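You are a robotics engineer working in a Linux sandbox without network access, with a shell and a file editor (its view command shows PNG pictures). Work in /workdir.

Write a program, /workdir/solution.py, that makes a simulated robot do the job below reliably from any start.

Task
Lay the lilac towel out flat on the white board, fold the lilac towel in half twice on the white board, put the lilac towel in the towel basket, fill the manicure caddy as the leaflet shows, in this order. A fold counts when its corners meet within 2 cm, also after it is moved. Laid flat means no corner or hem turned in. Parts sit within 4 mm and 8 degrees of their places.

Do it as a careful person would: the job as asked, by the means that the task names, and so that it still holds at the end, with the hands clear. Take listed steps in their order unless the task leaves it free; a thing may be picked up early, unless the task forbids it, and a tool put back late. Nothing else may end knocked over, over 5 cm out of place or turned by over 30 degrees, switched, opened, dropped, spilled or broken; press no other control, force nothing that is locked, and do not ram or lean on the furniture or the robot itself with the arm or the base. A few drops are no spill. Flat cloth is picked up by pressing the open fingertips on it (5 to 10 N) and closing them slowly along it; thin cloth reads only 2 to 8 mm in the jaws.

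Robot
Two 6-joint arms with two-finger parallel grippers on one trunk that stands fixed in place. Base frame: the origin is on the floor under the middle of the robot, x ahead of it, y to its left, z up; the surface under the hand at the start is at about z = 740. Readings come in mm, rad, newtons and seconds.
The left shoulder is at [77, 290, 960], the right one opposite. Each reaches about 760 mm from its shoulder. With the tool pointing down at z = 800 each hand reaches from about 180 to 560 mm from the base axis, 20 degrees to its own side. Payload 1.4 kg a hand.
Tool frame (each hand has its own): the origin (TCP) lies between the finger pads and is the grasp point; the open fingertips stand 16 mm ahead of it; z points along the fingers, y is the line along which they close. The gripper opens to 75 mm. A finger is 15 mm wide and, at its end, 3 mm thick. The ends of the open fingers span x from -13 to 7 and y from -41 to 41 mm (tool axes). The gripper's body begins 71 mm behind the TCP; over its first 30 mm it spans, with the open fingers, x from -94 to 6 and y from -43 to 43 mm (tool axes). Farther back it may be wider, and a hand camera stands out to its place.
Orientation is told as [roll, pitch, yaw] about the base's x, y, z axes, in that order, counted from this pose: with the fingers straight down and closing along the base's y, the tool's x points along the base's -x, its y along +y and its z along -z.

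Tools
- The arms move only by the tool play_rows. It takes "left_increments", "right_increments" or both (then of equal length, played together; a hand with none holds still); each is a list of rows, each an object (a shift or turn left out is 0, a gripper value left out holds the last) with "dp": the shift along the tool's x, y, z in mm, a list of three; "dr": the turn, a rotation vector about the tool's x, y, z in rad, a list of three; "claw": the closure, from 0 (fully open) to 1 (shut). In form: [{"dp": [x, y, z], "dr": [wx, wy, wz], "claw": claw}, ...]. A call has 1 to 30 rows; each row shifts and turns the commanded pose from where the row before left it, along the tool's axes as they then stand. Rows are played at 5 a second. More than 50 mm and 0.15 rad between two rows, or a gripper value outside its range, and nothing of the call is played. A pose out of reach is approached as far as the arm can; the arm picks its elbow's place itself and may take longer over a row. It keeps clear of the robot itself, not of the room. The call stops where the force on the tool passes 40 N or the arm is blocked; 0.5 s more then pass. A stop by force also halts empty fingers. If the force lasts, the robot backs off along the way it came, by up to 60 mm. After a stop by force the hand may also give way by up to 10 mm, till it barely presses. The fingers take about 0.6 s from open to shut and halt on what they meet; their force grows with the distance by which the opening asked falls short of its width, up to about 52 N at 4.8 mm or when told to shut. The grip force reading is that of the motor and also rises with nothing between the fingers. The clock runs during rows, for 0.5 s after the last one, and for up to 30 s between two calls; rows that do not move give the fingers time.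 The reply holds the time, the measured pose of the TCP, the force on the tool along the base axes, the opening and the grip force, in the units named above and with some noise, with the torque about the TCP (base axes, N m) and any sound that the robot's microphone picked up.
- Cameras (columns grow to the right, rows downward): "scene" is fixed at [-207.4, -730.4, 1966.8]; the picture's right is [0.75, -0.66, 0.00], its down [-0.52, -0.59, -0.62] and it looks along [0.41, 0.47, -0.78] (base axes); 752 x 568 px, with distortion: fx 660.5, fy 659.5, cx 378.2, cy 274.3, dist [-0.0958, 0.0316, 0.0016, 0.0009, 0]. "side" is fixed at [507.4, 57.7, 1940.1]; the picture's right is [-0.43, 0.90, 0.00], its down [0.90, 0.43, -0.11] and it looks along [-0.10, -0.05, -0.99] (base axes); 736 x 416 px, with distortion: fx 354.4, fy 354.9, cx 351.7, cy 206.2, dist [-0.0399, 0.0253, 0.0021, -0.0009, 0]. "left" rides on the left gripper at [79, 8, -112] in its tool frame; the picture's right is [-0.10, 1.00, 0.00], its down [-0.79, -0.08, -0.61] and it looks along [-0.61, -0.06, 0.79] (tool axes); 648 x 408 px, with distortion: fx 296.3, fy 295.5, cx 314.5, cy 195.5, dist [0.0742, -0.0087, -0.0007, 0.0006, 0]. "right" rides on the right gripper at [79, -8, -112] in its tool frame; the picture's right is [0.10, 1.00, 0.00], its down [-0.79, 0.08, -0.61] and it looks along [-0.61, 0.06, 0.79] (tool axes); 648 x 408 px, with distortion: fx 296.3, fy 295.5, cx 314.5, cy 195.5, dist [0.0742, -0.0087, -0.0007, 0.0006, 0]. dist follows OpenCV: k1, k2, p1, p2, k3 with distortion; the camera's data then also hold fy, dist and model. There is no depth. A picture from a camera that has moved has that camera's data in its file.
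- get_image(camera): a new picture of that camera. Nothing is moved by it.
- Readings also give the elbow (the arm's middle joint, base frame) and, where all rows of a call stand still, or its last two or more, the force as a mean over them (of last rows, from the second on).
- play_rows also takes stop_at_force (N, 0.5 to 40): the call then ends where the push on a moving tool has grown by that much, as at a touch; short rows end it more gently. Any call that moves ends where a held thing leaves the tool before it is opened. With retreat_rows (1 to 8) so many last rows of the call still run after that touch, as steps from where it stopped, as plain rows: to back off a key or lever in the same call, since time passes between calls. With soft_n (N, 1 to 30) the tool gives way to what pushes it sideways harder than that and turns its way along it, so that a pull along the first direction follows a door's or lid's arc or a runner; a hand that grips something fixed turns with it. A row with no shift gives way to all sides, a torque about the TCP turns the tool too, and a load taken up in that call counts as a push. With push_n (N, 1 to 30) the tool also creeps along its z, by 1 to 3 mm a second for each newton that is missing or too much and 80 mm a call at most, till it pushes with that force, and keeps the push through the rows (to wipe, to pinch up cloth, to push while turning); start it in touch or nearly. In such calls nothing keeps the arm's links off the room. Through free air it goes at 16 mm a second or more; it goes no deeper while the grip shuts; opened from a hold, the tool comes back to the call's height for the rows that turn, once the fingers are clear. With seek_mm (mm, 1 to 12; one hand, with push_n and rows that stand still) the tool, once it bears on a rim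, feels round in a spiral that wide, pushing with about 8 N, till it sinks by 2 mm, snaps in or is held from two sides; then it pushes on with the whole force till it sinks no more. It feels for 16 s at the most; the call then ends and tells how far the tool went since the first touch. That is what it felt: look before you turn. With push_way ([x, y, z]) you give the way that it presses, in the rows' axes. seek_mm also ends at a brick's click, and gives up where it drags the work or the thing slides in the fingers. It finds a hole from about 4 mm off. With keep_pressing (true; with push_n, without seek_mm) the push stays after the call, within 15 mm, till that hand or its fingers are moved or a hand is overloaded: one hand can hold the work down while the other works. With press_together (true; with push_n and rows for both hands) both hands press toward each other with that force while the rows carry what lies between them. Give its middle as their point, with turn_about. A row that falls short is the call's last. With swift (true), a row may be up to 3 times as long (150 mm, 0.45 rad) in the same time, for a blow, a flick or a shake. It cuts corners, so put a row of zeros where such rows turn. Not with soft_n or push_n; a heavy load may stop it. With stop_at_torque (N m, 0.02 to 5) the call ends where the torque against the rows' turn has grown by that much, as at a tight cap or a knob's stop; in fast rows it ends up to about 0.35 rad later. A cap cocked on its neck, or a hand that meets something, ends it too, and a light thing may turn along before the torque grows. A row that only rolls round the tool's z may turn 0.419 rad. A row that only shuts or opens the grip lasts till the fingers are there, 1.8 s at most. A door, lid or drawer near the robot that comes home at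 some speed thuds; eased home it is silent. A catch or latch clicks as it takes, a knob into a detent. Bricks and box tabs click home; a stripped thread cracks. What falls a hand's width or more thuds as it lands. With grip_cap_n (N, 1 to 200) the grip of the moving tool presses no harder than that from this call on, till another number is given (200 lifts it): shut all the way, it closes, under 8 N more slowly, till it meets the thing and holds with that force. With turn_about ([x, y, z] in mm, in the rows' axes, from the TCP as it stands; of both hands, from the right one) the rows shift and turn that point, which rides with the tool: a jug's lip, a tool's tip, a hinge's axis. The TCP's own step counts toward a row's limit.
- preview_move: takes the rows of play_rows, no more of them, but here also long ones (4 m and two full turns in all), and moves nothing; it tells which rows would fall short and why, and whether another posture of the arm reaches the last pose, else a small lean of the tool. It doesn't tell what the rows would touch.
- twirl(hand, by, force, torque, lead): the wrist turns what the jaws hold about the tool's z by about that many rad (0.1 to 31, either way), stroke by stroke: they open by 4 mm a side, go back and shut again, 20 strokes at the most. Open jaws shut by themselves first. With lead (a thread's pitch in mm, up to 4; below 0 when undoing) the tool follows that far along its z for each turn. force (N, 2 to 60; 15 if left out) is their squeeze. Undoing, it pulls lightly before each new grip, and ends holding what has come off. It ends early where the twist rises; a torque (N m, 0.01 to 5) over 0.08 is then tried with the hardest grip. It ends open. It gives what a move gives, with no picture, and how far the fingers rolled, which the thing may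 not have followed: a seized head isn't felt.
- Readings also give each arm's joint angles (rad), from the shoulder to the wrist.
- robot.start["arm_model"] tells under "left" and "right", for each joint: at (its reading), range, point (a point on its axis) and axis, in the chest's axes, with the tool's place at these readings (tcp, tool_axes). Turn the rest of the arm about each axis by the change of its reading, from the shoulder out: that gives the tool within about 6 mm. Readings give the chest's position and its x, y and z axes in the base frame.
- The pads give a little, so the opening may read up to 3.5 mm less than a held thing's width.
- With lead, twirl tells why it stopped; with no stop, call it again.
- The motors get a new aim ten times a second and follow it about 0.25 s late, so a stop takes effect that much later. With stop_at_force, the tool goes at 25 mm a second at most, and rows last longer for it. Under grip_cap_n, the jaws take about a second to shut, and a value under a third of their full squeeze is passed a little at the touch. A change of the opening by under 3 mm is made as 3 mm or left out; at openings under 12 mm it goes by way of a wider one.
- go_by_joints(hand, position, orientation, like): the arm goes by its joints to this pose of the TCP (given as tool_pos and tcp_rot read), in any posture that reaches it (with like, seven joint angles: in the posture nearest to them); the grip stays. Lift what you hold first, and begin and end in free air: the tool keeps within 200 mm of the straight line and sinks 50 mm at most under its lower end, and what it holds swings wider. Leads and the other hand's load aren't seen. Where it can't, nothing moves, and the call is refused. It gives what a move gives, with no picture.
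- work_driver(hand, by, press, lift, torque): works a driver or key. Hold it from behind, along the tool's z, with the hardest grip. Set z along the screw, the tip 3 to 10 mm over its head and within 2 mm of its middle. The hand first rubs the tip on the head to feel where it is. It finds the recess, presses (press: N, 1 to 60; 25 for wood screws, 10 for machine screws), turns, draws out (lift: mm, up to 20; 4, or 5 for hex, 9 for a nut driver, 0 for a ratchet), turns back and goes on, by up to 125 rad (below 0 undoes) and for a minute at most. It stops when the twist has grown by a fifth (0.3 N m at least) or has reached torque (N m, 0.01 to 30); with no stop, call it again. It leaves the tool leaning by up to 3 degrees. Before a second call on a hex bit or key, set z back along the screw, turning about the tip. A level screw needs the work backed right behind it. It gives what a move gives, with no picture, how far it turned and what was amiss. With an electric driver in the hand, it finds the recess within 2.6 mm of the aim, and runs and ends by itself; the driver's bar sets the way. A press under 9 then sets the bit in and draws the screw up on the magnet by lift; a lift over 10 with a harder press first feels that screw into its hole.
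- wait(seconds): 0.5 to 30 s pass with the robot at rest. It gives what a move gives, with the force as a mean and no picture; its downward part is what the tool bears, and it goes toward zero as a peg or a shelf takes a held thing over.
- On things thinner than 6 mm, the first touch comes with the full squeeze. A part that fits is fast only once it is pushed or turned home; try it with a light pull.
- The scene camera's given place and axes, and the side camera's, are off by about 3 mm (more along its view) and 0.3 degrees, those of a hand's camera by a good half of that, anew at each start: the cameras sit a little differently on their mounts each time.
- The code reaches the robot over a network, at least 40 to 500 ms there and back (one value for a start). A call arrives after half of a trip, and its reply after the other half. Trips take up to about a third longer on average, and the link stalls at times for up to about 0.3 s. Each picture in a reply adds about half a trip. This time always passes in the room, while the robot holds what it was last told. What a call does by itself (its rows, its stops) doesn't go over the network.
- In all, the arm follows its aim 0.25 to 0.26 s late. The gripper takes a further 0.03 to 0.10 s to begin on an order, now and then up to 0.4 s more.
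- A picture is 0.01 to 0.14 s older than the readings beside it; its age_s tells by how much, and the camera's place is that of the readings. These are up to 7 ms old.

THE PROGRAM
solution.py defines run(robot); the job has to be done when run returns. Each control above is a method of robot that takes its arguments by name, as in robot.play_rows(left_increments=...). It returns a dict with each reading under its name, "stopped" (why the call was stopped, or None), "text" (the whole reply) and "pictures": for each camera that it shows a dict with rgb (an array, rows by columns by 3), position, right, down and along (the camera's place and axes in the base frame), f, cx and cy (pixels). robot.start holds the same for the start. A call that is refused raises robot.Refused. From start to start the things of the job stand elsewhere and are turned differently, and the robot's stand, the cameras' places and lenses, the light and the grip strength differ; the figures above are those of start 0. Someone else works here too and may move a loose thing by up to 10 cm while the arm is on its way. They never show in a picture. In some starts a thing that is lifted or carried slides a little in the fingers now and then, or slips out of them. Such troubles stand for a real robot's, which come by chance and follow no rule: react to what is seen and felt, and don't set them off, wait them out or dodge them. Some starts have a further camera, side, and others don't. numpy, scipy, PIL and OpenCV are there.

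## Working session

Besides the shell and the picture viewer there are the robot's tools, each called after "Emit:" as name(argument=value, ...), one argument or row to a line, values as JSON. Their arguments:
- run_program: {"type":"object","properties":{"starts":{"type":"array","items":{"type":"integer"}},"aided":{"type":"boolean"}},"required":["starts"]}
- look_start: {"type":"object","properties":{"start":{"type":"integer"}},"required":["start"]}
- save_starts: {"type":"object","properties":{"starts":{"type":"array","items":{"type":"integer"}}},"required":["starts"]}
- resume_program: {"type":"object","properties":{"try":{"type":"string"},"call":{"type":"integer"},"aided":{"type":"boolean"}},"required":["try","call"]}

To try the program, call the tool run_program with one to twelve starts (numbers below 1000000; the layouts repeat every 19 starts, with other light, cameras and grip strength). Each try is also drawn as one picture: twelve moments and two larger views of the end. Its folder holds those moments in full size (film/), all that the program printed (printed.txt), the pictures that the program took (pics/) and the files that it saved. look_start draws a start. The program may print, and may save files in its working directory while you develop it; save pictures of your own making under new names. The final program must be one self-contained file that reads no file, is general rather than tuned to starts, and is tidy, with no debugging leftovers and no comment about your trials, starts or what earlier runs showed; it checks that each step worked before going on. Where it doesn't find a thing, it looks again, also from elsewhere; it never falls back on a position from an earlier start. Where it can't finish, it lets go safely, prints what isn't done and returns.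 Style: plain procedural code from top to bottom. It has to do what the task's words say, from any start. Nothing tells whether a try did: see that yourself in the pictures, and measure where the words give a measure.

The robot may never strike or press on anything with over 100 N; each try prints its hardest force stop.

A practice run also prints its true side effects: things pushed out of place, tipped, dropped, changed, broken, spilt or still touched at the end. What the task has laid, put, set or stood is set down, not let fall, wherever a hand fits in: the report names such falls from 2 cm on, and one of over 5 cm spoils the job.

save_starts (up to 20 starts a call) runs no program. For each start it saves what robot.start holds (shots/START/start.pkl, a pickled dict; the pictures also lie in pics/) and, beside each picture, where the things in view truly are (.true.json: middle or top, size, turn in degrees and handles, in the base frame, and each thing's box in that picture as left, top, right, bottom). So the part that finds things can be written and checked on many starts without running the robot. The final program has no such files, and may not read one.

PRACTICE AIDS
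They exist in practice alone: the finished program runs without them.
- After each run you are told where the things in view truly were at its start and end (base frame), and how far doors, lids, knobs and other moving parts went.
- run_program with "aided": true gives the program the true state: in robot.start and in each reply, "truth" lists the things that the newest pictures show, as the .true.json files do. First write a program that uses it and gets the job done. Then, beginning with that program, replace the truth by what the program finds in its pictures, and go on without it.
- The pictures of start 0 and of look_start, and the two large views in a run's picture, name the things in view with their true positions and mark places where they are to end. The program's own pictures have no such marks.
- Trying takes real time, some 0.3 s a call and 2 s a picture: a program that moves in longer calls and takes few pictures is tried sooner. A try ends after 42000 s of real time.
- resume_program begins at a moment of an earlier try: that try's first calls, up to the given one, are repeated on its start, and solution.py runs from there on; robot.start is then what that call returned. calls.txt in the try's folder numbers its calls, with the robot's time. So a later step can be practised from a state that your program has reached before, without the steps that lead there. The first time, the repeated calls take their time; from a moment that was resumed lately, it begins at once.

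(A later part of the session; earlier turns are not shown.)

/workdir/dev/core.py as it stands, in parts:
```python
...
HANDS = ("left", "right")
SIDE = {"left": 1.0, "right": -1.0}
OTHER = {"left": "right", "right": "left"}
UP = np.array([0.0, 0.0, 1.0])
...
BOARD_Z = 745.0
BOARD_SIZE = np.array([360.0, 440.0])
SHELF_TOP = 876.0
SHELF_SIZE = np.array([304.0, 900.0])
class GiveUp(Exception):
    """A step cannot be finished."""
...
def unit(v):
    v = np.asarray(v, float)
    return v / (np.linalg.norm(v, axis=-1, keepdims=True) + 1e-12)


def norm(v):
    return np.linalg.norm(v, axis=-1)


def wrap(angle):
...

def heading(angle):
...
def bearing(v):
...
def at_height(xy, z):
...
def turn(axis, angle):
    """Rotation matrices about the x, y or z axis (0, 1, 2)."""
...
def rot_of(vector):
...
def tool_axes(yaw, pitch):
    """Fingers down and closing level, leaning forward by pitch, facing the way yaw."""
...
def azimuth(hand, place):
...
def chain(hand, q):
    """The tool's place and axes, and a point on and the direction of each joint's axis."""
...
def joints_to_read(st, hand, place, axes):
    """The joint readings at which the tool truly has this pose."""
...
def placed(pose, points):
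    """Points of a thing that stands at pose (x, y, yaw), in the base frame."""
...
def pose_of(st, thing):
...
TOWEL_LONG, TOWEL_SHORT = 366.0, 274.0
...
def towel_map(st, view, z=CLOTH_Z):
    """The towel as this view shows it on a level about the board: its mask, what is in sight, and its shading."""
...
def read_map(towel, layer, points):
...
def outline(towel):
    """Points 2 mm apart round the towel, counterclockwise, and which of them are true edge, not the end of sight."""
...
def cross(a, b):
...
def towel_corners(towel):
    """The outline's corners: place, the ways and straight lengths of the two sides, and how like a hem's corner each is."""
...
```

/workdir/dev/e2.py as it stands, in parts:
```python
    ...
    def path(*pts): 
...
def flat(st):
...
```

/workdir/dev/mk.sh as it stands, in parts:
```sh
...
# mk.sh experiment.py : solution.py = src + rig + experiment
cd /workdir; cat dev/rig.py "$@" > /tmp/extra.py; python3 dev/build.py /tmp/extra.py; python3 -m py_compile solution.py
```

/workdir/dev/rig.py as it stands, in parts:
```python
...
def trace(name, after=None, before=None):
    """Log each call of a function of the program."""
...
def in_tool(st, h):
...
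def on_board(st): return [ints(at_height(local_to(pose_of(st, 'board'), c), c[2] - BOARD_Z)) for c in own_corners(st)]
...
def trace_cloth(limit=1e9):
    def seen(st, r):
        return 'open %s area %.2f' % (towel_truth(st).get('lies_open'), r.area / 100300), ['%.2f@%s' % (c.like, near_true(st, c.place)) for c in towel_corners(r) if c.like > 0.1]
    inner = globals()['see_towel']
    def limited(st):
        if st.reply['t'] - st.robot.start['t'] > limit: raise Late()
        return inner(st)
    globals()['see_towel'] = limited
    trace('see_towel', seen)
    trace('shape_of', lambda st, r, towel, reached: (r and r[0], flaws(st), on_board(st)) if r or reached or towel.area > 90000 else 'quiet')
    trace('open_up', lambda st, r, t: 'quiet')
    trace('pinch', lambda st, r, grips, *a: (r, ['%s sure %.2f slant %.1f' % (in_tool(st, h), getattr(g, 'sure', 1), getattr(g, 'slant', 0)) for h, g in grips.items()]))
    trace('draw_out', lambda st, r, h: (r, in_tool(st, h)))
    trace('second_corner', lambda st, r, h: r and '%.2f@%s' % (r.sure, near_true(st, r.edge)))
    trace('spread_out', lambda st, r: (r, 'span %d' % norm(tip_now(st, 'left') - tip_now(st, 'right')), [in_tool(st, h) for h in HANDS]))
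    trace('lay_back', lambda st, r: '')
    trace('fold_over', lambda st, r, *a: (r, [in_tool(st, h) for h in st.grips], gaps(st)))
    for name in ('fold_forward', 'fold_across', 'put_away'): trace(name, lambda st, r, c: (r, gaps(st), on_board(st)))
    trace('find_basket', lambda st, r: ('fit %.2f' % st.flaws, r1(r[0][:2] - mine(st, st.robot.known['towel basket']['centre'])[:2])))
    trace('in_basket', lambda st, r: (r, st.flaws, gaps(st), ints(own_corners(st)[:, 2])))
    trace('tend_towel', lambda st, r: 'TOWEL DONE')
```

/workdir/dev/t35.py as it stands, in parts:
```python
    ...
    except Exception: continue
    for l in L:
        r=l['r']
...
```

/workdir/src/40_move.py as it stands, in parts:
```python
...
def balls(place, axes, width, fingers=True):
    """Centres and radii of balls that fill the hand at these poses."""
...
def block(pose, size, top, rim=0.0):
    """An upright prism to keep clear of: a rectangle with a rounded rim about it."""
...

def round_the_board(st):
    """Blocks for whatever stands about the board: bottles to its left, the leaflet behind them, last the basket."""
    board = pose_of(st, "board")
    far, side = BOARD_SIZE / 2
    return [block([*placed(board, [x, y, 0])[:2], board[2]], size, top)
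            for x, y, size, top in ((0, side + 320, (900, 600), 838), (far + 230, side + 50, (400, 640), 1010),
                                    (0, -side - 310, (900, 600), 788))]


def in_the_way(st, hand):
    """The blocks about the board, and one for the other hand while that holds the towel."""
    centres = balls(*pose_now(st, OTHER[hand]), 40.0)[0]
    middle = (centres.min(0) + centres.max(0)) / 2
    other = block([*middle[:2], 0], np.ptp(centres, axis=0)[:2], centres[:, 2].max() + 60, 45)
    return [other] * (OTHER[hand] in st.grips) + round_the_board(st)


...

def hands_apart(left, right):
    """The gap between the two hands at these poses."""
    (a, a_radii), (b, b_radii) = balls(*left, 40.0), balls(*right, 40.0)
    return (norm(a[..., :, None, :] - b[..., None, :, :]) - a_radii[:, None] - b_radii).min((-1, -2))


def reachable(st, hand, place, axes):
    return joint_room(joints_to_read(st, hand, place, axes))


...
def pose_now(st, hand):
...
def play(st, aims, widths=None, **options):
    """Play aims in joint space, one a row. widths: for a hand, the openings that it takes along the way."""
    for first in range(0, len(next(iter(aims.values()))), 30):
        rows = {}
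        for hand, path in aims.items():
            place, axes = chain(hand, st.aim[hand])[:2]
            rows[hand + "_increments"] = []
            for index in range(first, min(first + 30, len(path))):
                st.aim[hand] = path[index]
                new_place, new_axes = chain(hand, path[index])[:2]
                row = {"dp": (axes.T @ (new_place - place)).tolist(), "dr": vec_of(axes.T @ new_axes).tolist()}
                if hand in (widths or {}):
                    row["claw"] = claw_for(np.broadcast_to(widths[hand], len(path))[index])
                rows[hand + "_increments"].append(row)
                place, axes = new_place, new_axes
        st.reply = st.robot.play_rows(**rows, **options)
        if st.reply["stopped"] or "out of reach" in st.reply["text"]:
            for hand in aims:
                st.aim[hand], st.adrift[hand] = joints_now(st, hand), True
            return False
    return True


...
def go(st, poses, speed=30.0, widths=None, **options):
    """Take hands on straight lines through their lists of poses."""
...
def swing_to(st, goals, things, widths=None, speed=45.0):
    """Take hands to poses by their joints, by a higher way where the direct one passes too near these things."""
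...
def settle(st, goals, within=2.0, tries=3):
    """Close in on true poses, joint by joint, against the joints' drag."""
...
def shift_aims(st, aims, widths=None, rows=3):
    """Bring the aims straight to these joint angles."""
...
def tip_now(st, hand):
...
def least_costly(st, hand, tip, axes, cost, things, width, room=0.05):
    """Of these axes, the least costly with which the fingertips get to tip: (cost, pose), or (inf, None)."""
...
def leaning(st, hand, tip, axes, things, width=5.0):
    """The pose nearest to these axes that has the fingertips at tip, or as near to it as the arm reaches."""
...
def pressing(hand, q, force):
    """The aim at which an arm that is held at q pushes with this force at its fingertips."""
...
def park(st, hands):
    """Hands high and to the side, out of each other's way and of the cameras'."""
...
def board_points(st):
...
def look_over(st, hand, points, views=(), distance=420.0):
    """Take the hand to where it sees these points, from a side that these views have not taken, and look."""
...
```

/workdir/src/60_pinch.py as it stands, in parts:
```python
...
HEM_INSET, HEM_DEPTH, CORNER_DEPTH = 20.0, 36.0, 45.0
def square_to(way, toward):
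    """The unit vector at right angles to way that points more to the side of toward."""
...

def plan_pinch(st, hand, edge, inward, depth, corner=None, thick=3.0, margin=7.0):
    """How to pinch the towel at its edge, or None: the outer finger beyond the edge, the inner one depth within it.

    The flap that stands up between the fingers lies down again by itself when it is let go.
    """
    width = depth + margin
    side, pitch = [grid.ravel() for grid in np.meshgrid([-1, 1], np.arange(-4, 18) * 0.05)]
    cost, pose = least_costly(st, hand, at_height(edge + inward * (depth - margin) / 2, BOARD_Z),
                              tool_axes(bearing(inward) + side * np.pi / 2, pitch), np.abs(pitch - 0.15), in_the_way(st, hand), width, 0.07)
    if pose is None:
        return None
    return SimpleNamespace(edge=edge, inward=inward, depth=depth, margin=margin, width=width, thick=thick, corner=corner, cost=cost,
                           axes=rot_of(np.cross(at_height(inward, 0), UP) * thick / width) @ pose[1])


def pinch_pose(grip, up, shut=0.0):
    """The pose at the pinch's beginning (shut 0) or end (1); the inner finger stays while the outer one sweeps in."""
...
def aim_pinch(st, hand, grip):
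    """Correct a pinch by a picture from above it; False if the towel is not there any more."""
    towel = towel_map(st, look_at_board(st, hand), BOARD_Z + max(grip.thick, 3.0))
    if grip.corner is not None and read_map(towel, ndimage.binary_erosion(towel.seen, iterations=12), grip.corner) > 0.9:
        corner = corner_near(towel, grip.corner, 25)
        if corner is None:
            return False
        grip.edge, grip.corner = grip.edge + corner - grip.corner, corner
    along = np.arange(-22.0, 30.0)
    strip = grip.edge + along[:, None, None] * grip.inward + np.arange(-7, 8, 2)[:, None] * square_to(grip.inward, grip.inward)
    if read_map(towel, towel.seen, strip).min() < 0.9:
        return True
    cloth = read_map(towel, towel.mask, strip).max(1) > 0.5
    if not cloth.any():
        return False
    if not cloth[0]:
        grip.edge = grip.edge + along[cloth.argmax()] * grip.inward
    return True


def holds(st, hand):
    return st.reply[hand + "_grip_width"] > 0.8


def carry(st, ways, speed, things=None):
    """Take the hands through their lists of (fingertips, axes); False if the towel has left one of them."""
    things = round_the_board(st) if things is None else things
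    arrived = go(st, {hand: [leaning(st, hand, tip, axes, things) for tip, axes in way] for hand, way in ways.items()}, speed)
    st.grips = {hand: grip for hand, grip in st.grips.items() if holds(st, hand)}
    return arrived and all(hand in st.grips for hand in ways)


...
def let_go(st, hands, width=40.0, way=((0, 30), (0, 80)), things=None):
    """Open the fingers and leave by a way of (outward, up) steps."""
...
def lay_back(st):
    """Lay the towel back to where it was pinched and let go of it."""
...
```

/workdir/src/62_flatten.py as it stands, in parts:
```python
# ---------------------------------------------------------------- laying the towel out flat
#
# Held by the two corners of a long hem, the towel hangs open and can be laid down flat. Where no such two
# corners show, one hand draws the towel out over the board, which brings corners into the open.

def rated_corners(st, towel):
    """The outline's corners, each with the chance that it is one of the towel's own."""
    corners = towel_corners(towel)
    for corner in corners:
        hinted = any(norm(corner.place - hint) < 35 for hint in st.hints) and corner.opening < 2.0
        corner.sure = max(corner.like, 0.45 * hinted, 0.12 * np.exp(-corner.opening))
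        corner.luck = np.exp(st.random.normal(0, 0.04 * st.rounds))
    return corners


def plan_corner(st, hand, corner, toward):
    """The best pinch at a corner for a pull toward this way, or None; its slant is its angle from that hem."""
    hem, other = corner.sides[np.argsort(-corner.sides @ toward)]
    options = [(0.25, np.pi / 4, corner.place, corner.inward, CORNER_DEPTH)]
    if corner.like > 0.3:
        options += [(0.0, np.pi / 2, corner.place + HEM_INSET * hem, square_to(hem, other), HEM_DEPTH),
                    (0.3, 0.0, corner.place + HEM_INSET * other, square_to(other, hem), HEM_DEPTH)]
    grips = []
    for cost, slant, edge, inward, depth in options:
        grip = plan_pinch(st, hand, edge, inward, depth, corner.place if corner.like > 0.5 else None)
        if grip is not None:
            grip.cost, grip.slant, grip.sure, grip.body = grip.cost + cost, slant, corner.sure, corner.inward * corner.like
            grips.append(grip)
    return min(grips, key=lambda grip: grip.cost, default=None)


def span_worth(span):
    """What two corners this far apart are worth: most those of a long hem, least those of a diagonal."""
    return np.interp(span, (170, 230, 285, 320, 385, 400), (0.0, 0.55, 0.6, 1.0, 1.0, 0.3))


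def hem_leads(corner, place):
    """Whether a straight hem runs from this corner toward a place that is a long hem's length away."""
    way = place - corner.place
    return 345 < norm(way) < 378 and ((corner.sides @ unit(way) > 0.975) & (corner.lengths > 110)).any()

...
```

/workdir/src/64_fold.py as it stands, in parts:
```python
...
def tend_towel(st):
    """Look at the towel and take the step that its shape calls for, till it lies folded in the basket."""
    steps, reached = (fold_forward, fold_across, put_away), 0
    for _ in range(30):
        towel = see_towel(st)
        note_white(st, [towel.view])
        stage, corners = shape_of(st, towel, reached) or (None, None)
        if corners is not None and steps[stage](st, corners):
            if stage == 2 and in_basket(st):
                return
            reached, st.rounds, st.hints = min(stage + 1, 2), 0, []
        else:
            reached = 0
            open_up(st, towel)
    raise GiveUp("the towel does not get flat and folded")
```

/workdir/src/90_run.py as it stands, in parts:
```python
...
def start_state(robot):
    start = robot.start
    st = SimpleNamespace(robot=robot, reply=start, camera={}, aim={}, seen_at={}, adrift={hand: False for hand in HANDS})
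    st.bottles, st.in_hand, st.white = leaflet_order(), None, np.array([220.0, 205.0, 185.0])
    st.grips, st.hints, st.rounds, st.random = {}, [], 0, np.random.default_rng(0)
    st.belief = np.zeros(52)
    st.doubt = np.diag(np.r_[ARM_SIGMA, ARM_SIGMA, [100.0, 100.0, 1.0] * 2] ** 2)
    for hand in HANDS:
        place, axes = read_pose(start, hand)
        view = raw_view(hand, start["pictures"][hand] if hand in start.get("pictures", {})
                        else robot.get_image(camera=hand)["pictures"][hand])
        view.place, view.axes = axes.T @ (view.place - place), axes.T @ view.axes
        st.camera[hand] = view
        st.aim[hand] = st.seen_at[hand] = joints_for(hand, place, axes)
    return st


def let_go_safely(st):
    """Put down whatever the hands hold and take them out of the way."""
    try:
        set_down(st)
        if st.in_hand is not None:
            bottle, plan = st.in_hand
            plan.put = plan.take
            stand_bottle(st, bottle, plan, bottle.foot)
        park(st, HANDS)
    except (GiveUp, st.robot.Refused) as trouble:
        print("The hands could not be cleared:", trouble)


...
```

```bash
cd /workdir/dev; sed -i "s/    for l in L:/    for l in (L if L and isinstance(L[0],dict) and 'n' in L[0] else []):/" t35.py; python3 t35.py | cut -c1-210
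```

```text
005_start10 25 right robot's body [ 217. -216.  785.] q [0.46, -0.03, 2.72, 0.25, -0.02, 0.07] wrist [ 215. -224. 1029.] shelf -22 trunk 184 
005_start10 27 right robot's body [ 218. -216.  820.] q [0.45, -0.18, 2.66, 0.46, -0.02, 0.08] wrist [ 213. -225. 1064.] shelf 12 trunk 184 
/005_start6 25 right robot's body [ 228. -204.  776.] q [0.52, 0.07, 2.68, 0.18, 0.01, 0.02] wrist [ 222. -207. 1020.] shelf -31 trunk 181 
/005_start6 27 right robot's body [ 227. -205.  846.] q [0.52, -0.21, 2.55, 0.58, 0.01, 0.02] wrist [ 218. -210. 1090.] shelf 36 trunk 180 
006_start12 144 left robot's body [304.  73. 765.] q [-0.79, 0.47, 2.17, 0.31, -0.29, -0.97] wrist [ 279.   80. 1009.] shelf 3 trunk 91 
006_start12 151 left robot's body [305.  76. 779.] q [-0.77, 0.39, 2.23, 0.27, -0.27, -0.95] wrist [ 272.   95. 1022.] shelf 2 trunk 92 
006_start12 153 left robot's body [299.  83. 777.] q [-0.76, 0.39, 2.24, 0.29, -0.26, -0.95] wrist [ 272.   97. 1020.] shelf -2 trunk 90 
006_start13 109 left robot's body [280. 124. 790.] q [-0.69, 0.24, 2.38, 0.27, -0.19, -0.66] wrist [ 258.  137. 1033.] shelf -20 trunk 104 
006_start13 110 left robot's body [280. 124. 790.] q [-0.69, 0.24, 2.38, 0.27, -0.19, -0.66] wrist [ 258.  137. 1033.] shelf -20 trunk 104 
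006_start13 111 left robot's body [280. 124. 790.] q [-0.69, 0.24, 2.38, 0.27, -0.19, -0.67] wrist [ 257.  137. 1033.] shelf -20 trunk 104 
006_start13 112 left robot's body [280. 124. 790.] q [-0.69, 0.24, 2.38, 0.28, -0.19, -0.67] wrist [ 258.  136. 1033.] shelf -20 trunk 104 
006_start13 113 left robot's body [280. 124. 789.] q [-0.69, 0.25, 2.38, 0.27, -0.19, -0.67] wrist [ 258.  136. 1033.] shelf -20 trunk 104 
006_start13 120 left robot's body [262. 160. 787.] q [-0.62, 0.14, 2.52, 0.23, -0.18, -0.59] wrist [ 241.  169. 1031.] shelf -31 trunk 116 
006_start13 145 left robot's body [304. 142. 763.] q [-0.59, 0.35, 2.38, 0.14, -0.15, -0.46] wrist [ 279.  153. 1006.] shelf 4 trunk 141 
006_start13 152 left robot's body [306. 146. 780.] q [-0.5, 0.25, 2.46, 0.07, -0.01, -0.4] wrist [ 273.  183. 1019.] shelf 6 trunk 155 
006_start13 154 left robot's body [300. 167. 774.] q [-0.48, 0.25, 2.47, 0.11, -0.06, -0.37] wrist [ 273.  189. 1016.] shelf 1 trunk 160 
006_start13 154 right robot's body [ 278. -179.  761.] q [0.51, 0.27, 2.51, 0.26, 0.26, 1.36] wrist [ 263. -185. 1007.] shelf 16 trunk 120 
006_start14 121 right robot's body [ 260. -182.  792.] q [0.52, 0.03, 2.64, 0.13, 0.0, 0.06] wrist [ 227. -204. 1033.] shelf -29 trunk 181 
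006_start14 122 right robot's body [ 260. -182.  792.] q [0.52, 0.03, 2.64, 0.13, 0.0, 0.06] wrist [ 227. -204. 1033.] shelf -29 trunk 181 
006_start14 123 right robot's body [ 260. -182.  792.] q [0.52, 0.03, 2.64, 0.13, 0.0, 0.06] wrist [ 227. -204. 1033.] shelf -30 trunk 181 
006_start14 124 right robot's body [ 260. -182.  792.] q [0.52, 0.03, 2.64, 0.13, 0.0, 0.06] wrist [ 227. -204. 1033.] shelf -30 trunk 181 
006_start14 125 right robot's body [ 260. -182.  792.] q [0.52, 0.03, 2.64, 0.13, 0.0, 0.06] wrist [ 227. -204. 1033.] shelf -29 trunk 181 
006_start14 132 right robot's body [ 259. -181.  791.] q [0.53, 0.04, 2.62, 0.15, -0.0, 0.06] wrist [ 230. -201. 1033.] shelf -29 trunk 181 
006_start16 26 left other arm [575.  65. 863.] q [-0.54, 0.93, 1.02, 0.71, -0.56, -0.86] wrist [ 474.   54. 1082.] shelf 264 trunk 346 hands 9 axes 129 at 26,28
006_start16 26 right other arm [468. -83. 856.] q [0.5, 0.66, 1.43, 0.71, 0.04, -0.03] wrist [ 432.  -95. 1098.] shelf 190 trunk 288 hands 9 axes 129 at 28,26
006_start16 29 left other arm [575.  65. 862.] q [-0.53, 0.93, 1.02, 0.71, -0.56, -0.86] wrist [ 474.   55. 1081.] shelf 264 trunk 346 hands 9 axes 129 at 26,28
006_start16 30 left other arm [575.  65. 861.] q [-0.54, 0.93, 1.02, 0.71, -0.56, -0.86] wrist [ 475.   54. 1081.] shelf 264 trunk 346 hands 6 axes 127 at 26,28
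006_start16 31 left other arm [576.  65. 860.] q [-0.54, 0.94, 1.01, 0.71, -0.56, -0.86] wrist [ 475.   54. 1080.] shelf 265 trunk 346 hands 6 axes 127 at 26,28
006_start16 32 left other arm [575.  64. 860.] q [-0.54, 0.94, 1.01, 0.71, -0.57, -0.86] wrist [ 475.   53. 1080.] shelf 264 trunk 346 hands 4 axes 126 at 26,28
006_start16 33 left other arm [577.  64. 859.] q [-0.54, 0.94, 1.02, 0.71, -0.56, -0.86] wrist [ 475.   54. 1079.] shelf 266 trunk 347 hands 4 axes 128 at 26,28
006_start16 33 right other arm [470. -79. 847.] q [0.51, 0.68, 1.45, 0.67, 0.03, -0.03] wrist [ 432.  -93. 1088.] shelf 189 trunk 289 hands 4 axes 128 at 28,26
006_start16 48 left other arm [574.  69. 870.] q [-0.53, 0.92, 1.01, 0.74, -0.56, -0.85] wrist [ 474.   58. 1090.] shelf 264 trunk 344 hands 6 axes 129 at 26,26
006_start16 48 right other arm [469. -78. 853.] q [0.51, 0.68, 1.42, 0.71, 0.03, -0.03] wrist [ 433.  -91. 1094.] shelf 190 trunk 288 hands 6 axes 129 at 26,26
006_start16 51 left other arm [575.  68. 869.] q [-0.53, 0.92, 1.01, 0.74, -0.56, -0.85] wrist [ 475.   57. 1089.] shelf 264 trunk 345 hands 3 axes 127 at 26,26
006_start16 52 left other arm [575.  68. 869.] q [-0.53, 0.92, 1.01, 0.74, -0.56, -0.85] wrist [ 475.   57. 1089.] shelf 264 trunk 345 hands 1 axes 125 at 26,26
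006_start16 53 left other arm [575.  68. 869.] q [-0.53, 0.92, 1.01, 0.74, -0.56, -0.85] wrist [ 475.   57. 1089.] shelf 264 trunk 345 hands -1 axes 122 at 26,26
006_start16 54 left other arm [578.  66. 869.] q [-0.53, 0.93, 1.0, 0.72, -0.57, -0.86] wrist [ 475.   55. 1087.] shelf 267 trunk 348 hands -7 axes 121 at 26,26
006_start16 55 left other arm [578.  66. 869.] q [-0.53, 0.93, 1.0, 0.72, -0.57, -0.86] wrist [ 475.   55. 1087.] shelf 267 trunk 348 hands -12 axes 122 at 26,25
006_start16 57 right other arm [469. -67. 811.] q [0.53, 0.77, 1.44, 0.6, 0.04, -0.02] wrist [ 435.  -79. 1052.] shelf 183 trunk 285 hands -14 axes 121 at 25,26
006_start16 60 right other arm [469. -67. 828.] q [0.53, 0.74, 1.41, 0.67, 0.04, -0.02] wrist [ 436.  -79. 1070.] shelf 186 trunk 285 hands -15 axes 122 at 24,26
006_start16 70 left other arm [575.  63. 868.] q [-0.54, 0.92, 1.01, 0.72, -0.57, -0.86] wrist [ 473.   54. 1087.] shelf 264 trunk 345 hands 6 axes 129 at 26,26
006_start16 70 right other arm [468. -82. 855.] q [0.51, 0.66, 1.44, 0.7, 0.03, -0.03] wrist [ 431.  -95. 1096.] shelf 189 trunk 287 hands 6 axes 129 at 26,26
006_start16 73 left other arm [576.  64. 866.] q [-0.54, 0.93, 1.01, 0.72, -0.57, -0.86] wrist [ 474.   54. 1085.] shelf 265 trunk 346 hands 6 axes 129 at 26,28
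006_start16 74 left other arm [576.  64. 865.] q [-0.54, 0.93, 1.01, 0.72, -0.57, -0.87] wrist [ 474.   53. 1084.] shelf 265 trunk 346 hands 4 axes 127 at 26,28
006_start16 75 left other arm [576.  64. 865.] q [-0.54, 0.93, 1.01, 0.72, -0.57, -0.86] wrist [ 474.   53. 1084.] shelf 265 trunk 346 hands 4 axes 127 at 26,26
006_start16 76 left other arm [576.  63. 864.] q [-0.54, 0.93, 1.01, 0.72, -0.57, -0.87] wrist [ 474.   53. 1084.] shelf 265 trunk 346 hands 2 axes 126 at 26,26
006_start16 77 left other arm [576.  63. 864.] q [-0.54, 0.93, 1.01, 0.71, -0.57, -0.87] wrist [ 474.   53. 1083.] shelf 265 trunk 346 hands 2 axes 126 at 26,26
006_start16 77 right other arm [471. -79. 846.] q [0.51, 0.68, 1.45, 0.67, 0.03, -0.03] wrist [ 432.  -93. 1087.] shelf 189 trunk 289 hands 2 axes 126 at 26,26
/006_start9 29 right robot's body [312.  12. 772.] q [0.96, 0.73, 1.68, 0.67, 0.38, 1.07] wrist [ 293.   30. 1016.] shelf 9 trunk 95 
/006_start9 32 right robot's body [312.  14. 772.] q [0.96, 0.73, 1.68, 0.66, 0.38, 1.07] wrist [ 293.   31. 1016.] shelf 9 trunk 95 
/006_start9 33 right robot's body [312.  14. 772.] q [0.96, 0.73, 1.68, 0.66, 0.38, 1.07] wrist [ 293.   31. 1016.] shelf 9 trunk 95 
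/006_start9 36 left other arm [430. 131. 848.] q [-0.48, 0.48, 1.75, 0.83, -0.38, -1.91] wrist [ 390.  126. 1091.] shelf 210 trunk 293 hands 14 axes 137 at 26,30
/006_start9 38 right other arm [286.  84. 890.] q [1.04, 0.48, 1.6, 0.71, 0.22, 0.97] wrist [ 253.   32. 1128.] shelf 61 trunk 74 hands 14 axes 137 at 29,26
/006_start9 48 left other arm [412. 147. 844.] q [-0.41, 0.4, 1.9, 0.52, 0.11, 0.44] wrist [ 377.  162. 1086.] shelf 156 trunk 305 hands 12 axes 136 at 35,35
/006_start9 51 left other arm [414. 145. 840.] q [-0.41, 0.41, 1.9, 0.51, 0.11, 0.44] wrist [ 378.  160. 1081.] shelf 156 trunk 306 hands 8 axes 133 at 35,35
/006_start9 57 right other arm [306.  70. 781.] q [1.02, 0.72, 1.65, 0.53, 0.31, 1.02] wrist [ 275.   47. 1024.] shelf -0 trunk 94 hands 5 axes 123 at 35,34
/006_start9 58 left other arm [409. 137. 775.] q [-0.44, 0.55, 2.0, 0.26, 0.12, 0.46] wrist [ 372.  154. 1016.] shelf 149 trunk 299 hands 5 axes 124 at 34,35
/006_start9 58 right other arm [306.  70. 781.] q [1.02, 0.72, 1.65, 0.52, 0.31, 1.02] wrist [ 274.   47. 1023.] shelf -1 trunk 94 hands 5 axes 124 at 35,34
/006_start9 70 left other arm [399. 164. 843.] q [-0.44, 0.46, 1.8, 0.74, 0.04, 0.64] wrist [ 390.  146. 1087.] shelf 176 trunk 299 hands 4 axes 140 at 33,34
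/006_start9 70 right other arm [318.  48. 849.] q [0.96, 0.56, 1.62, 0.67, 0.25, 0.77] wrist [ 287.   24. 1091.] shelf 38 trunk 98 hands 4 axes 140 at 34,33
/006_start9 73 left other arm [400. 163. 837.] q [-0.44, 0.48, 1.8, 0.72, 0.03, 0.64] wrist [ 392.  144. 1081.] shelf 176 trunk 300 hands 2 axes 135 at 34,35
/006_start9 74 left other arm [401. 164. 828.] q [-0.44, 0.5, 1.81, 0.69, 0.03, 0.65] wrist [ 392.  144. 1072.] shelf 174 trunk 301 hands 2 axes 134 at 34,35
/006_start9 79 left other arm [398. 150. 772.] q [-0.48, 0.61, 1.89, 0.48, 0.03, 0.67] wrist [ 385.  132. 1016.] shelf 166 trunk 294 hands 2 axes 123 at 34,35
/006_start9 80 left other arm [399. 150. 775.] q [-0.48, 0.61, 1.88, 0.5, 0.03, 0.67] wrist [ 386.  132. 1019.] shelf 167 trunk 294 hands 2 axes 125 at 34,35
/006_start9 80 right other arm [309.  62. 777.] q [1.0, 0.71, 1.7, 0.45, 0.26, 0.8] wrist [ 277.   37. 1018.] shelf 4 trunk 91 hands 2 axes 125 at 35,34
/006_start9 82 right other arm [309.  62. 777.] q [1.0, 0.71, 1.7, 0.45, 0.26, 0.8] wrist [ 277.   37. 1019.] shelf 5 trunk 91 hands 0 axes 124 at 35,34
/006_start9 83 right other arm [309.  62. 777.] q [1.0, 0.71, 1.7, 0.45, 0.26, 0.8] wrist [ 277.   37. 1019.] shelf 5 trunk 91 hands 1 axes 132 at 35,35
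013_start42 60 left robot's body [261. 134. 770.] q [-0.76, 0.24, 2.5, 0.28, 0.15, 1.55] wrist [ 229.  139. 1014.] shelf 15 trunk 131 
013_start42 61 left robot's body [261. 134. 770.] q [-0.76, 0.24, 2.5, 0.28, 0.15, 1.55] wrist [ 229.  139. 1014.] shelf 15 trunk 131 
013_start46 79 left other arm [626. 233. 863.] q [-0.12, 0.91, 1.02, 0.65, -0.0, 0.01] wrist [ 536.  243. 1090.] shelf 311 trunk 450 hands 81 axes 148 at 11,22
013_start46 88 left other arm [644. 222. 855.] q [-0.14, 0.94, 1.03, 0.54, -0.02, -0.06] wrist [ 538.  235. 1075.] shelf 323 trunk 455 hands 93 axes 126 at 10,21
013_start46 137 right other arm [ 424.   23. 1015.] q [0.79, 0.81, 0.54, 1.46, 0.36, 0.77] wrist [ 370.   10. 1253.] shelf 219 trunk 194 hands -7 axes 159 at 32,35
013_start46 138 left other arm [ 417.  159. 1078.] q [-0.32, 0.17, 1.29, 1.4, -0.12, -1.9] wrist [ 345.  205. 1308.] shelf 319 trunk 289 hands -22 axes 132 at 35,35
013_start46 139 left other arm [422. 144. 974.] q [-0.33, 0.13, 1.76, 0.93, -0.08, -1.84] wrist [ 349.  200. 1202.] shelf 249 trunk 283 hands -32 axes 110 at 35,35
013_start46 140 right other arm [418.  37. 888.] q [0.93, 0.61, 1.51, 0.74, 0.78, 1.84] wrist [ 305.   31. 1099.] shelf 135 trunk 206 hands -34 axes 110 at 35,35
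013_start47 62 left robot's body [266.  87. 769.] q [-0.87, 0.34, 2.36, 0.32, 0.14, 1.57] wrist [ 232.   96. 1013.] shelf 17 trunk 116 
013_start47 63 left robot's body [266.  88. 769.] q [-0.87, 0.34, 2.36, 0.33, 0.14, 1.57] wrist [ 233.   96. 1013.] shelf 17 trunk 116 
013_start47 105 left robot's body [ 238. -148.  814.] q [-1.21, 0.8, 1.36, 0.77, 0.21, 1.21] wrist [ 220. -117. 1057.] shelf 19 trunk 132 
013_start47 106 left robot's body [ 238. -148.  814.] q [-1.21, 0.8, 1.36, 0.77, 0.21, 1.21] wrist [ 220. -117. 1057.] shelf 19 trunk 132 
013_start47 107 left robot's body [ 238. -148.  813.] q [-1.21, 0.8, 1.36, 0.77, 0.21, 1.21] wrist [ 220. -117. 1057.] shelf 18 trunk 132 
013_start47 108 left robot's body [ 238. -148.  813.] q [-1.21, 0.8, 1.36, 0.77, 0.21, 1.21] wrist [ 220. -117. 1056.] shelf 18 trunk 132 
013_start53 57 left other arm [363. -95. 849.] q [-0.88, 0.94, 0.96, 1.07, -0.1, -0.85] wrist [ 368.  -74. 1093.] shelf 98 trunk 170 hands 42 axes 134 at 20,13
013_start53 66 left other arm [362. -99. 848.] q [-0.89, 0.96, 0.93, 1.08, -0.1, -0.86] wrist [ 367.  -79. 1092.] shelf 97 trunk 171 hands 44 axes 133 at 20,13
[[ -31.  116.  262.  160.  787.  241.  169. 1031.]
 [ -31.  147.  242.  159.  766.  261.  159. 1010.]
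 [ -31.  180.  228. -204.  776.  222. -207. 1020.]
 [ -31.  147.  243.  159.  766.  261.  159. 1010.]
 [ -30.  181.  259. -182.  790.  228. -203. 1032.]
 [ -29.  146.  245.  155.  766.  261.  159. 1010.]
 [ -29.  181.  259. -181.  791.  230. -201. 1033.]
 [ -24.  147.  243.  159.  774.  262.  158. 1017.]]
[[  -1.   87.  251.  102.  768.  277.  144. 1007.]
 [   6.   87.  251.  103.  782.  277.  144. 1021.]
 [   1.   88.  251.  103.  771.  277.  144. 1011.]
 [   7.   88.  252.  101.  781.  279.  143. 1020.]]
```

```bash
cd /workdir; cp -r src /tmp/src_013; python3 - <<'E'
import re
def sub(path, old, new):
    s=open(path).read(); assert s.count(old)==1,(path,old,s.count(old)); open(path,'w').write(s.replace(old,new))
def between(path, a, b, new):
    s=open(path).read(); i=s.index(a); j=s.index(b,i) if b else len(s); open(path,'w').write(s[:i]+new+s[j:])
M='src/40_move.py'
between(M,'def round_the_board','def in_the_way','''def round_the_board(st):
    """Blocks for what stands about the board: the robot's shelf, the bottles, the leaflet and, last, the basket."""
    board = pose_of(st, "board")
    far, side = BOARD_SIZE / 2
    return [block([0, 0, 0], SHELF_SIZE, SHELF_TOP + 15, 18)] + [
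        block([*placed(board, [x, y, 0])[:2], board[2]], size, top)
        for x, y, size, top in ((0, side + 320, (900, 600), 838), (far + 230, side + 50, (400, 640), 1010),
                                (0, -side - 310, (900, 600), 788))]


''')
between(M,'def hands_apart','def reachable','''def arms_apart(st, poses):
    """The room to spare between the two arms when the hands have these poses."""
    (a, a_radii), (b, b_radii) = [balls(*poses[hand], 40.0) for hand in HANDS]
    joints = [chain(hand, joints_to_read(st, hand, *poses[hand]))[2] for hand in HANDS]
    left, right = [np.linspace(points[1:4], points[2:5], 9).reshape(-1, 3) for points in joints]
    return min((norm(a[:, None] - b) - a_radii[:, None] - b_radii).min() - 15, norm(left[:, None] - right).min() - 150)


''')
sub(M,'''    """Play aims in joint space, one a row. widths: for a hand, the openings that it takes along the way."""
''','''    """Play aims in joint space, one a row. widths: for a hand, the openings that it takes along the way."""
    jump = max(np.abs(path[0] - st.aim[hand]).sum() for hand, path in aims.items() if st.adrift[hand]) if any(map(st.adrift.get, aims)) else 0
    if jump > 0.1 and not shift_aims(st, {hand: path[0] for hand, path in aims.items()}):
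        return False
''')
sub(M,'''    jump = max(np.abs(path[0] - st.aim[hand]).sum() for hand, path in aims.items() if st.adrift[hand]) if any(map(st.adrift.get, aims)) else 0
    if jump > 0.1 and not shift_aims(st, {hand: path[0] for hand, path in aims.items()}):
        return False
''','')
P='src/60_pinch.py'
sub(P,'def plan_pinch(st, hand, edge, inward, depth, corner=None, thick=3.0, margin=7.0):','def plan_pinch(st, hand, edge, inward, depth, corner=None, thick=3.0, margin=7.0, facing=(0, 0)):')
sub(P,'''    cost, pose = least_costly(st, hand, at_height(edge + inward * (depth - margin) / 2, BOARD_Z),
                              tool_axes(bearing(inward) + side * np.pi / 2, pitch), np.abs(pitch - 0.15), in_the_way(st, hand), width, 0.07)
''','''    yaw = bearing(inward) + side * np.pi / 2
    cost, pose = least_costly(st, hand, at_height(edge + inward * (depth - margin) / 2, BOARD_Z), tool_axes(yaw, pitch),
                              np.abs(pitch - 0.15) + 0.3 * (heading(yaw) @ facing < 0), in_the_way(st, hand), width, 0.07)
''')
sub(P,'along = np.arange(-22.0, 30.0)','along = np.arange(-22.0, 50.0)')
sub(P,'if read_map(towel, towel.seen, strip).min() < 0.9:','if read_map(towel, towel.seen, strip[:50]).min() < 0.9:')
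sub(P,'return st.reply[hand + "_grip_width"] > 0.8','return 0.8 < st.reply[hand + "_grip_width"] < 26')
between(P,'def carry','def let_go','''def side_by_side(st, spots, things):
    """Poses for these (fingertips, axes) by hand; two hands lean outward as far as keeps them clear of each other."""
    if len(spots) == 1:
        return {hand: leaning(st, hand, *spot, things) for hand, spot in spots.items()}
    hinge = unit(np.cross(UP, spots["left"][0] - spots["right"][0]))
    for lean in np.arange(0, 0.7, 0.15):
        poses = {hand: leaning(st, hand, tip, rot_of(SIDE[hand] * lean * hinge) @ axes, things) for hand, (tip, axes) in spots.items()}
        if arms_apart(st, poses) > 15:
            break
    return poses


def carry(st, ways, speed, things=None):
    """Take the hands through their lists of (fingertips, axes); False if the towel has left one of them."""
    things = round_the_board(st) if things is None else things
    poses = [side_by_side(st, dict(zip(ways, spots)), things) for spots in zip(*ways.values())]
    arrived = go(st, {hand: [pose[hand] for pose in poses] for hand in ways}, speed)
    st.grips = {hand: grip for hand, grip in st.grips.items() if holds(st, hand)}
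    return arrived and all(hand in st.grips for hand in ways)


def pinch(st, grips, force=7.0, high=14.0):
    """Pinch the towel and raise it a little; False unless each of these hands has got it."""
    things = in_the_way(st, next(iter(grips)))
    park(st, [hand for hand in HANDS if hand not in grips and hand not in st.grips])
    above = side_by_side(st, {hand: (at_height(grip.edge + grip.inward * grip.depth / 2, BOARD_Z + high + 60), grip.axes)
                              for hand, grip in grips.items()}, things)
    if not swing_to(st, above, things, {hand: grip.width for hand, grip in grips.items()}):
        return False
    for hand, grip in grips.items():
        if not aim_pinch(st, hand, grip) and norm(grip.edge - st.missed) > 15:
            st.missed = grip.edge
            return False
    if not go(st, {hand: [pinch_pose(grip, high)] for hand, grip in grips.items()}, 18):
        return False
    settle(st, {hand: pinch_pose(grip, high) for hand, grip in grips.items()}, 2.5, 1)
    pushes = {hand: [pressing(hand, joints_to_read(st, hand, *pinch_pose(grip, 1, shut)), -force * UP) for shut in (0, 1)]
              for hand, grip in grips.items()}
    if not (go(st, {hand: [pinch_pose(grip, 3)] for hand, grip in grips.items()}, 8)
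            and shift_aims(st, {hand: push[0] for hand, push in pushes.items()})):
        return False
    play(st, {hand: np.linspace(*push, 9)[1:] for hand, push in pushes.items()},
         {hand: np.linspace(grip.width, 0, 9)[1:] for hand, grip in grips.items()})
    for hand, grip in grips.items():
        grip.tip = tip_now(st, hand)
    st.grips.update(grips)
    return carry(st, {hand: [(grip.tip + 30 * UP, grip.axes)] for hand, grip in grips.items()}, 12)


''')
open('src/62_flatten.py','w').write('''# ---------------------------------------------------------------- laying the towel out flat
#
# Held by the two corners of one hem, the towel hangs open and can be laid down flat. Where no such two corners
# show, one hand draws the towel out over the board: its last end is a corner, and so is the one across from that.

def flat_place(st):
    """Where the middle of the flat towel belongs, in the board's axes: on the board, and clear of the robot's shelf."""
    board = pose_of(st, "board")
    return np.array([max(395.0 - board[0], -23.0), np.clip(30 - board[1], 0, 15)])


def rated_corners(st, towel):
    """The outline's corners, each with the chance that it is one of the towel's own."""
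    corners = towel_corners(towel)
    for corner in corners:
        hinted = [sure for place, sure in st.hints if norm(corner.place - place) < 40 and corner.opening < 2.0]
        corner.sure = max(corner.like, 0.12 * np.exp(-corner.opening), *hinted)
        corner.luck = np.exp(st.random.normal(0, 0.03 * st.rounds))
    return corners


def plan_corner(st, hand, corner, toward):
    """The best pinch at a corner for a pull toward this way, or None.

    Of the cloth in the fingers, lead is to face the other hand, or crease if the towel is laid on its other face.
    """
    hem, other = corner.sides[np.argsort(-corner.sides @ toward)]
    by_hem = hem @ toward > corner.inward @ toward
    options = [(0.2, corner.place, corner.inward, CORNER_DEPTH)]
    if by_hem and corner.like > 0.3:
        options.append((0.0, corner.place + HEM_INSET * hem, square_to(hem, other), HEM_DEPTH))
    grips = []
    for cost, edge, inward, depth in options:
        lead, crease = (hem, square_to(inward, hem - other)) if by_hem else (inward, inward)
        grip = plan_pinch(st, hand, edge, inward, depth, corner.place if corner.like > 0.5 else None, facing=crease * by_hem)
        if grip is not None:
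            grip.cost, grip.sure, grip.lead, grip.crease = grip.cost + cost, corner.sure, lead, crease
            grips.append(grip)
    return min(grips, key=lambda grip: grip.cost, default=None)


def plan_pair(st, left, right):
    """Pinches for both hands at these corners, or None."""
    way = right.place - left.place
    grips = {"left": plan_corner(st, "left", left, way), "right": plan_corner(st, "right", right, -way)}
    if None in grips.values() or way[1] > -0.25 * norm(way):
        return None
    return grips if arms_apart(st, {hand: pinch_pose(grip, 20) for hand, grip in grips.items()}) > 15 else None


def span_worth(span):
    """What two corners this far apart are worth: most those of a long hem, least those of a diagonal."""
    return np.interp(span, (190, 240, 290, 320, 385, 400), (0.0, 0.65, 0.65, 1.0, 1.0, 0.3))


def bare_hem(edge, a, b):
    """How like a straight hem, with nothing lying across it, the outline is between two of its corners."""
    first, last = sorted(norm(edge - place).argmin() for place in (a, b))
    part = min(edge[first:last + 1], np.r_[edge[last:], edge[:first + 1]], key=len)
    bulge = cross(part - part[0], unit(part[-1] - part[0]))
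    return np.exp(-(max(bulge.max() - 12, 0) / 10) ** 2 - (max(-bulge.min() - 15, 0) / 30) ** 2)


def best_pair(st, towel, corners):
    """Pinches for both hands at the likely ends of a hem, or None."""
    best, edge = (0.15, None), outline(towel)[0]
    for left in corners:
        for right in corners:
            span = norm(right.place - left.place)
            if not 190 < span < 390:
                continue
            bare, chance = bare_hem(edge, left.place, right.place), left.sure * right.sure
            odds = 1 + 6 * bare * np.exp(-(min(abs(span - TOWEL_SHORT + 8), abs(span - TOWEL_LONG + 8)) / 20) ** 2)
            worth = chance * odds / (1 + chance * (odds - 1)) * span_worth(span) * (0.15 + 0.85 * bare)
            worth *= (0.6 + 0.2 * (left.like + right.like)) * left.luck * right.luck
            grips = plan_pair(st, left, right) if worth > best[0] else None
            if grips is not None:
                best = max(best, (worth * np.exp(-0.2 * sum(grip.cost for grip in grips.values())), grips), key=lambda item: item[0])
    return best[1]


def best_turn(st, towel, corners):
    """For an open towel that lies crosswise: pinches at the ends of a diagonal and the angle to turn it by; or None."""
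    box = cv2.boxPoints(cv2.minAreaRect(outline(towel)[0].astype(np.float32)))
    length = max(box[1] - box[0], box[2] - box[1], key=norm)
    angle = wrap(2 * (pose_of(st, "board")[2] + np.pi / 2 - bearing(length))) / 2
    if towel.area < 0.85 * TOWEL_LONG * TOWEL_SHORT or abs(angle) < 0.9:
        return None
    pairs = [plan_pair(st, left, right) for left in corners for right in corners if norm(left.place - right.place) > 415]
    grips = min(filter(None, pairs), key=lambda pair: sum(grip.cost - grip.sure for grip in pair.values()), default=None)
    if grips is None:
        return None
    return grips, angle % np.pi - np.pi * (grips["left"].edge[0] < grips["right"].edge[0])


def best_single(st, towel, corners, anywhere):
    """A pinch for one hand at the likeliest corner or, if asked for or where none is in reach, anywhere on the towel."""
    options = [(corner.sure * corner.luck, hand, plan_corner(st, hand, corner, corner.inward)) for corner in corners for hand in HANDS]
    inside = towel.grid[ndimage.binary_erosion(towel.mask, iterations=12)]
    for spot in st.random.permutation(inside)[:6]:
        for hand in HANDS:
            inward = heading(azimuth(hand, spot) + np.pi / 2)
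            grip = plan_pinch(st, hand, spot - 20 * inward, inward, CORNER_DEPTH)
            if grip is not None:
                grip.sure = 0.0
            options.append((10.0 if anywhere else 0.005, hand, grip))
    options = [(worth * np.exp(-0.5 * grip.cost + 0.15 * SIDE[hand]), {hand: grip}) for worth, hand, grip in options if grip is not None]
    if not options:
        raise GiveUp("the towel is out of reach")
    return max(options, key=lambda item: item[0])[1]


def turned(grip, way, to):
    """The pinch's axes, turned about the upright so that this way of the cloth in it points that way."""
    return turn(2, bearing(to) - bearing(way)) @ grip.axes


def draw_out(st, hand):
    """Let the towel hang from one hand, then trail it over the board to that hand's side, keeping hold."""
    grip, board = st.grips[hand], pose_of(st, "board")
    begin = np.array([np.clip(board[0] - 110, 280, 350), board[1] - (190 if hand == "left" else -150)])
    end = np.array([np.clip(board[0] + 130, 520, 610), board[1] + 190 * SIDE[hand]])
    axes, tip = turned(grip, grip.inward, begin - end), tip_now(st, hand)
    grip.lead = grip.crease = grip.inward
    park(st, [OTHER[hand]])
    over = at_height((tip[:2] + board[:2]) / 2, max(tip[2], 1000))
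    if not carry(st, {hand: [(over, pose_now(st, hand)[1]), (at_height(begin, 1190), axes)]}, 35):
        return False
    way = [(at_height(begin + share * (end - begin), z), axes) for share, z in ((0.12, 1130), (0.5, 980), (0.85, 860), (1, 815))]
    return carry(st, {hand: way}, 25)


def second_corner(st, hand):
    """With the towel drawn out by the other hand: a pinch for this one at another corner, or None."""
    held, points = tip_now(st, OTHER[hand])[:2], board_points(st)
    towel = towel_map(st, look_over(st, hand, points[norm(points[:, :2] - held) > 170]))
    edge = outline(towel)[0]
    st.hints = [(edge[norm(edge - held).argmax()], 0.45)] if len(edge) else []
    if st.grips[OTHER[hand]].sure < 0.3:
        return None
    best = (0.05, None)
    for corner in rated_corners(st, towel):
        way = held - corner.place
        worth = corner.sure * corner.luck * span_worth(norm(way) + 45)
        grip = plan_corner(st, hand, corner, way) if worth > best[0] and norm(way) > 190 else None
        if grip is not None and arms_apart(st, {hand: pinch_pose(grip, 20), OTHER[hand]: pose_now(st, OTHER[hand])}) > 15:
            best = max(best, (worth * np.exp(-0.3 * grip.cost), grip), key=lambda item: item[0])
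    return best[1]


def spread_out(st):
    """Lift the towel by both hands, pull its hem straight and lay it down from the board's near end to its far end."""
    grips, board = dict(st.grips), pose_of(st, "board")
    tips = {hand: tip_now(st, hand) for hand in HANDS}
    way, middle = (tips["left"] - tips["right"])[:2], (tips["left"] + tips["right"])[:2] / 2
    axes = {hand: turned(grip, grip.lead if SIDE[hand] * cross(grip.lead, grip.inward) < 0 else grip.crease,
                         -SIDE[hand] * heading(board[2] + np.pi / 2)) for hand, grip in grips.items()}
    ahead, aside = flat_place(st)

    def ways(half, *spots):
        return {hand: [(placed(board, [x, aside + SIDE[hand] * half, z]), axes[hand]) for x, z in spots] for hand in HANDS}

    half, hang = np.clip(norm(way) / 2 - 15, 95, 145), np.clip(430.0 - board[0], -60, 60)
    swing, centre = wrap(board[2] + np.pi / 2 - bearing(way)), placed(board, [hang, aside, 0])[:2]
    lift = {hand: [(at_height(middle + share * (centre - middle) + SIDE[hand] * reach * heading(bearing(way) + share * swing), z),
                    axes[hand] if share > 0.6 else turn(2, share * swing) @ pose_now(st, hand)[1])
                   for share, reach, z in ((0, norm(way) / 2 - 10, 880), (0.35, half, 1000), (0.7, half, 1060), (1, half, 1080))] for hand in HANDS}
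    if not carry(st, lift, 30):
        return False
    for half in np.arange(half + 15, 240, 12.5):
        if not carry(st, ways(half, (hang, 1080)), 10):
            return False
        span = norm(tip_now(st, "left") - tip_now(st, "right"))
        if 2 * half - span > 14:
            break
    length, end = TOWEL_SHORT - 30, ahead + TOWEL_SHORT / 2 - 30
    if span < 285:
        length, end, aside = TOWEL_LONG - 30, min(end + 92, 668 - board[0]), np.clip(-board[1], -50, 50)
    spots = [(end - back, BOARD_Z + up) for back, up in ((length + 25, length + 60), (length + 12, length + 10),
                                                         (0.65 * length, 0.69 * length), (0.22 * length, 0.26 * length), (0, 10))]
    if not carry(st, ways(span / 2 + 2, spots[0]), 25) or not carry(st, ways(span / 2 + 2, *spots[1:]), 20):
        return False
    sure, beyond = (0.85, (0, 28)) if span > 365 else (0.55, (20, 20))
    st.hints = [(tip_now(st, hand)[:2] + turn(2, board[2])[:2, :2] @ (beyond[0], SIDE[hand] * beyond[1]), sure) for hand in HANDS]
    return True


def turn_round(st, angle):
    """Slide the open towel round on the board by the ends of its diagonal, and to its place."""
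    grips = dict(st.grips)
    middle = (grips["left"].tip + grips["right"].tip) / 2
    shift = placed(pose_of(st, "board"), [*flat_place(st), BOARD_Z]) - at_height(middle, BOARD_Z)
    carry(st, {hand: [(at_height(middle + share * shift + 1.01 * turn(2, share * angle) @ (grip.tip - middle), BOARD_Z + 14),
                       turn(2, share * angle) @ grip.axes) for share in np.linspace(0, 1, 9)] for hand, grip in grips.items()}, 16)
    st.hints = [(tip_now(st, hand)[:2] + 28 * unit(tip_now(st, hand) - middle - shift)[:2], 0.55) for hand in HANDS]


def open_up(st, towel):
    """One round of opening the towel; it ends with the hands empty. Rounds that gain nothing lead to a fresh start."""
    st.rounds += 1
    st.stale, st.widest = (st.stale + 1) * (towel.area < st.widest + 3000), max(st.widest, towel.area)
    corners = rated_corners(st, towel)
    grips, angle = best_turn(st, towel, corners) or (best_pair(st, towel, corners), None)
    if grips is None or st.stale > 3:
        grips, angle = best_single(st, towel, corners, st.rounds % 8 == 0), None
        st.widest = 0.0
    if not pinch(st, grips):
        lay_back(st)
    elif angle is not None:
        turn_round(st, angle)
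    else:
        for _ in range(3):
            if len(st.grips) == 1:
                hand = next(iter(st.grips))
                second = draw_out(st, hand) and second_corner(st, OTHER[hand])
                if not second or not pinch(st, {OTHER[hand]: second}):
                    break
            if len(st.grips) < 2 or spread_out(st) or len(st.grips) == 2:
                break
    set_down(st)


def set_down(st):
    """Lower the hands that hold the towel to the board, let go, and take all hands up."""
    low = {hand: [(at_height(tip_now(st, hand), BOARD_Z + 20), pose_now(st, hand)[1])] for hand in st.grips if tip_now(st, hand)[2] > BOARD_Z + 30}
    if low:
        carry(st, low, 20)
    hands = [hand for hand in HANDS if hand in st.grips or tip_now(st, hand)[2] < 800]
    if hands:
        let_go(st, hands)


''')
sub('src/90_run.py',"    st.grips, st.hints, st.rounds, st.random = {}, [], 0, np.random.default_rng(0)\n","    st.grips, st.hints, st.missed, st.random = {}, [], np.zeros(2), np.random.default_rng(0)\n    st.rounds, st.stale, st.widest = 0, 0, 0.0\n")
sub('src/64_fold.py',"reached, st.rounds, st.hints = min(stage + 1, 2), 0, []","reached, st.rounds, st.widest, st.hints = min(stage + 1, 2), 0, 0.0, []")
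R='dev/rig.py'
sub(R,"'%s sure %.2f slant %.1f' % (in_tool(st, h), getattr(g, 'sure', 1), getattr(g, 'slant', 0))","'%s %.2f d%d' % (in_tool(st, h), getattr(g, 'sure', 1), g.depth)")
sub(R,"    trace('lay_back', lambda st, r: '')\n","    trace('lay_back', lambda st, r: '')\n    trace('turn_round', lambda st, r, a: ('%.2f' % a, on_board(st)))\n")
E
grep -n "hands_apart" src/* ; python3 dev/build.py
```

```text
(no output)
```

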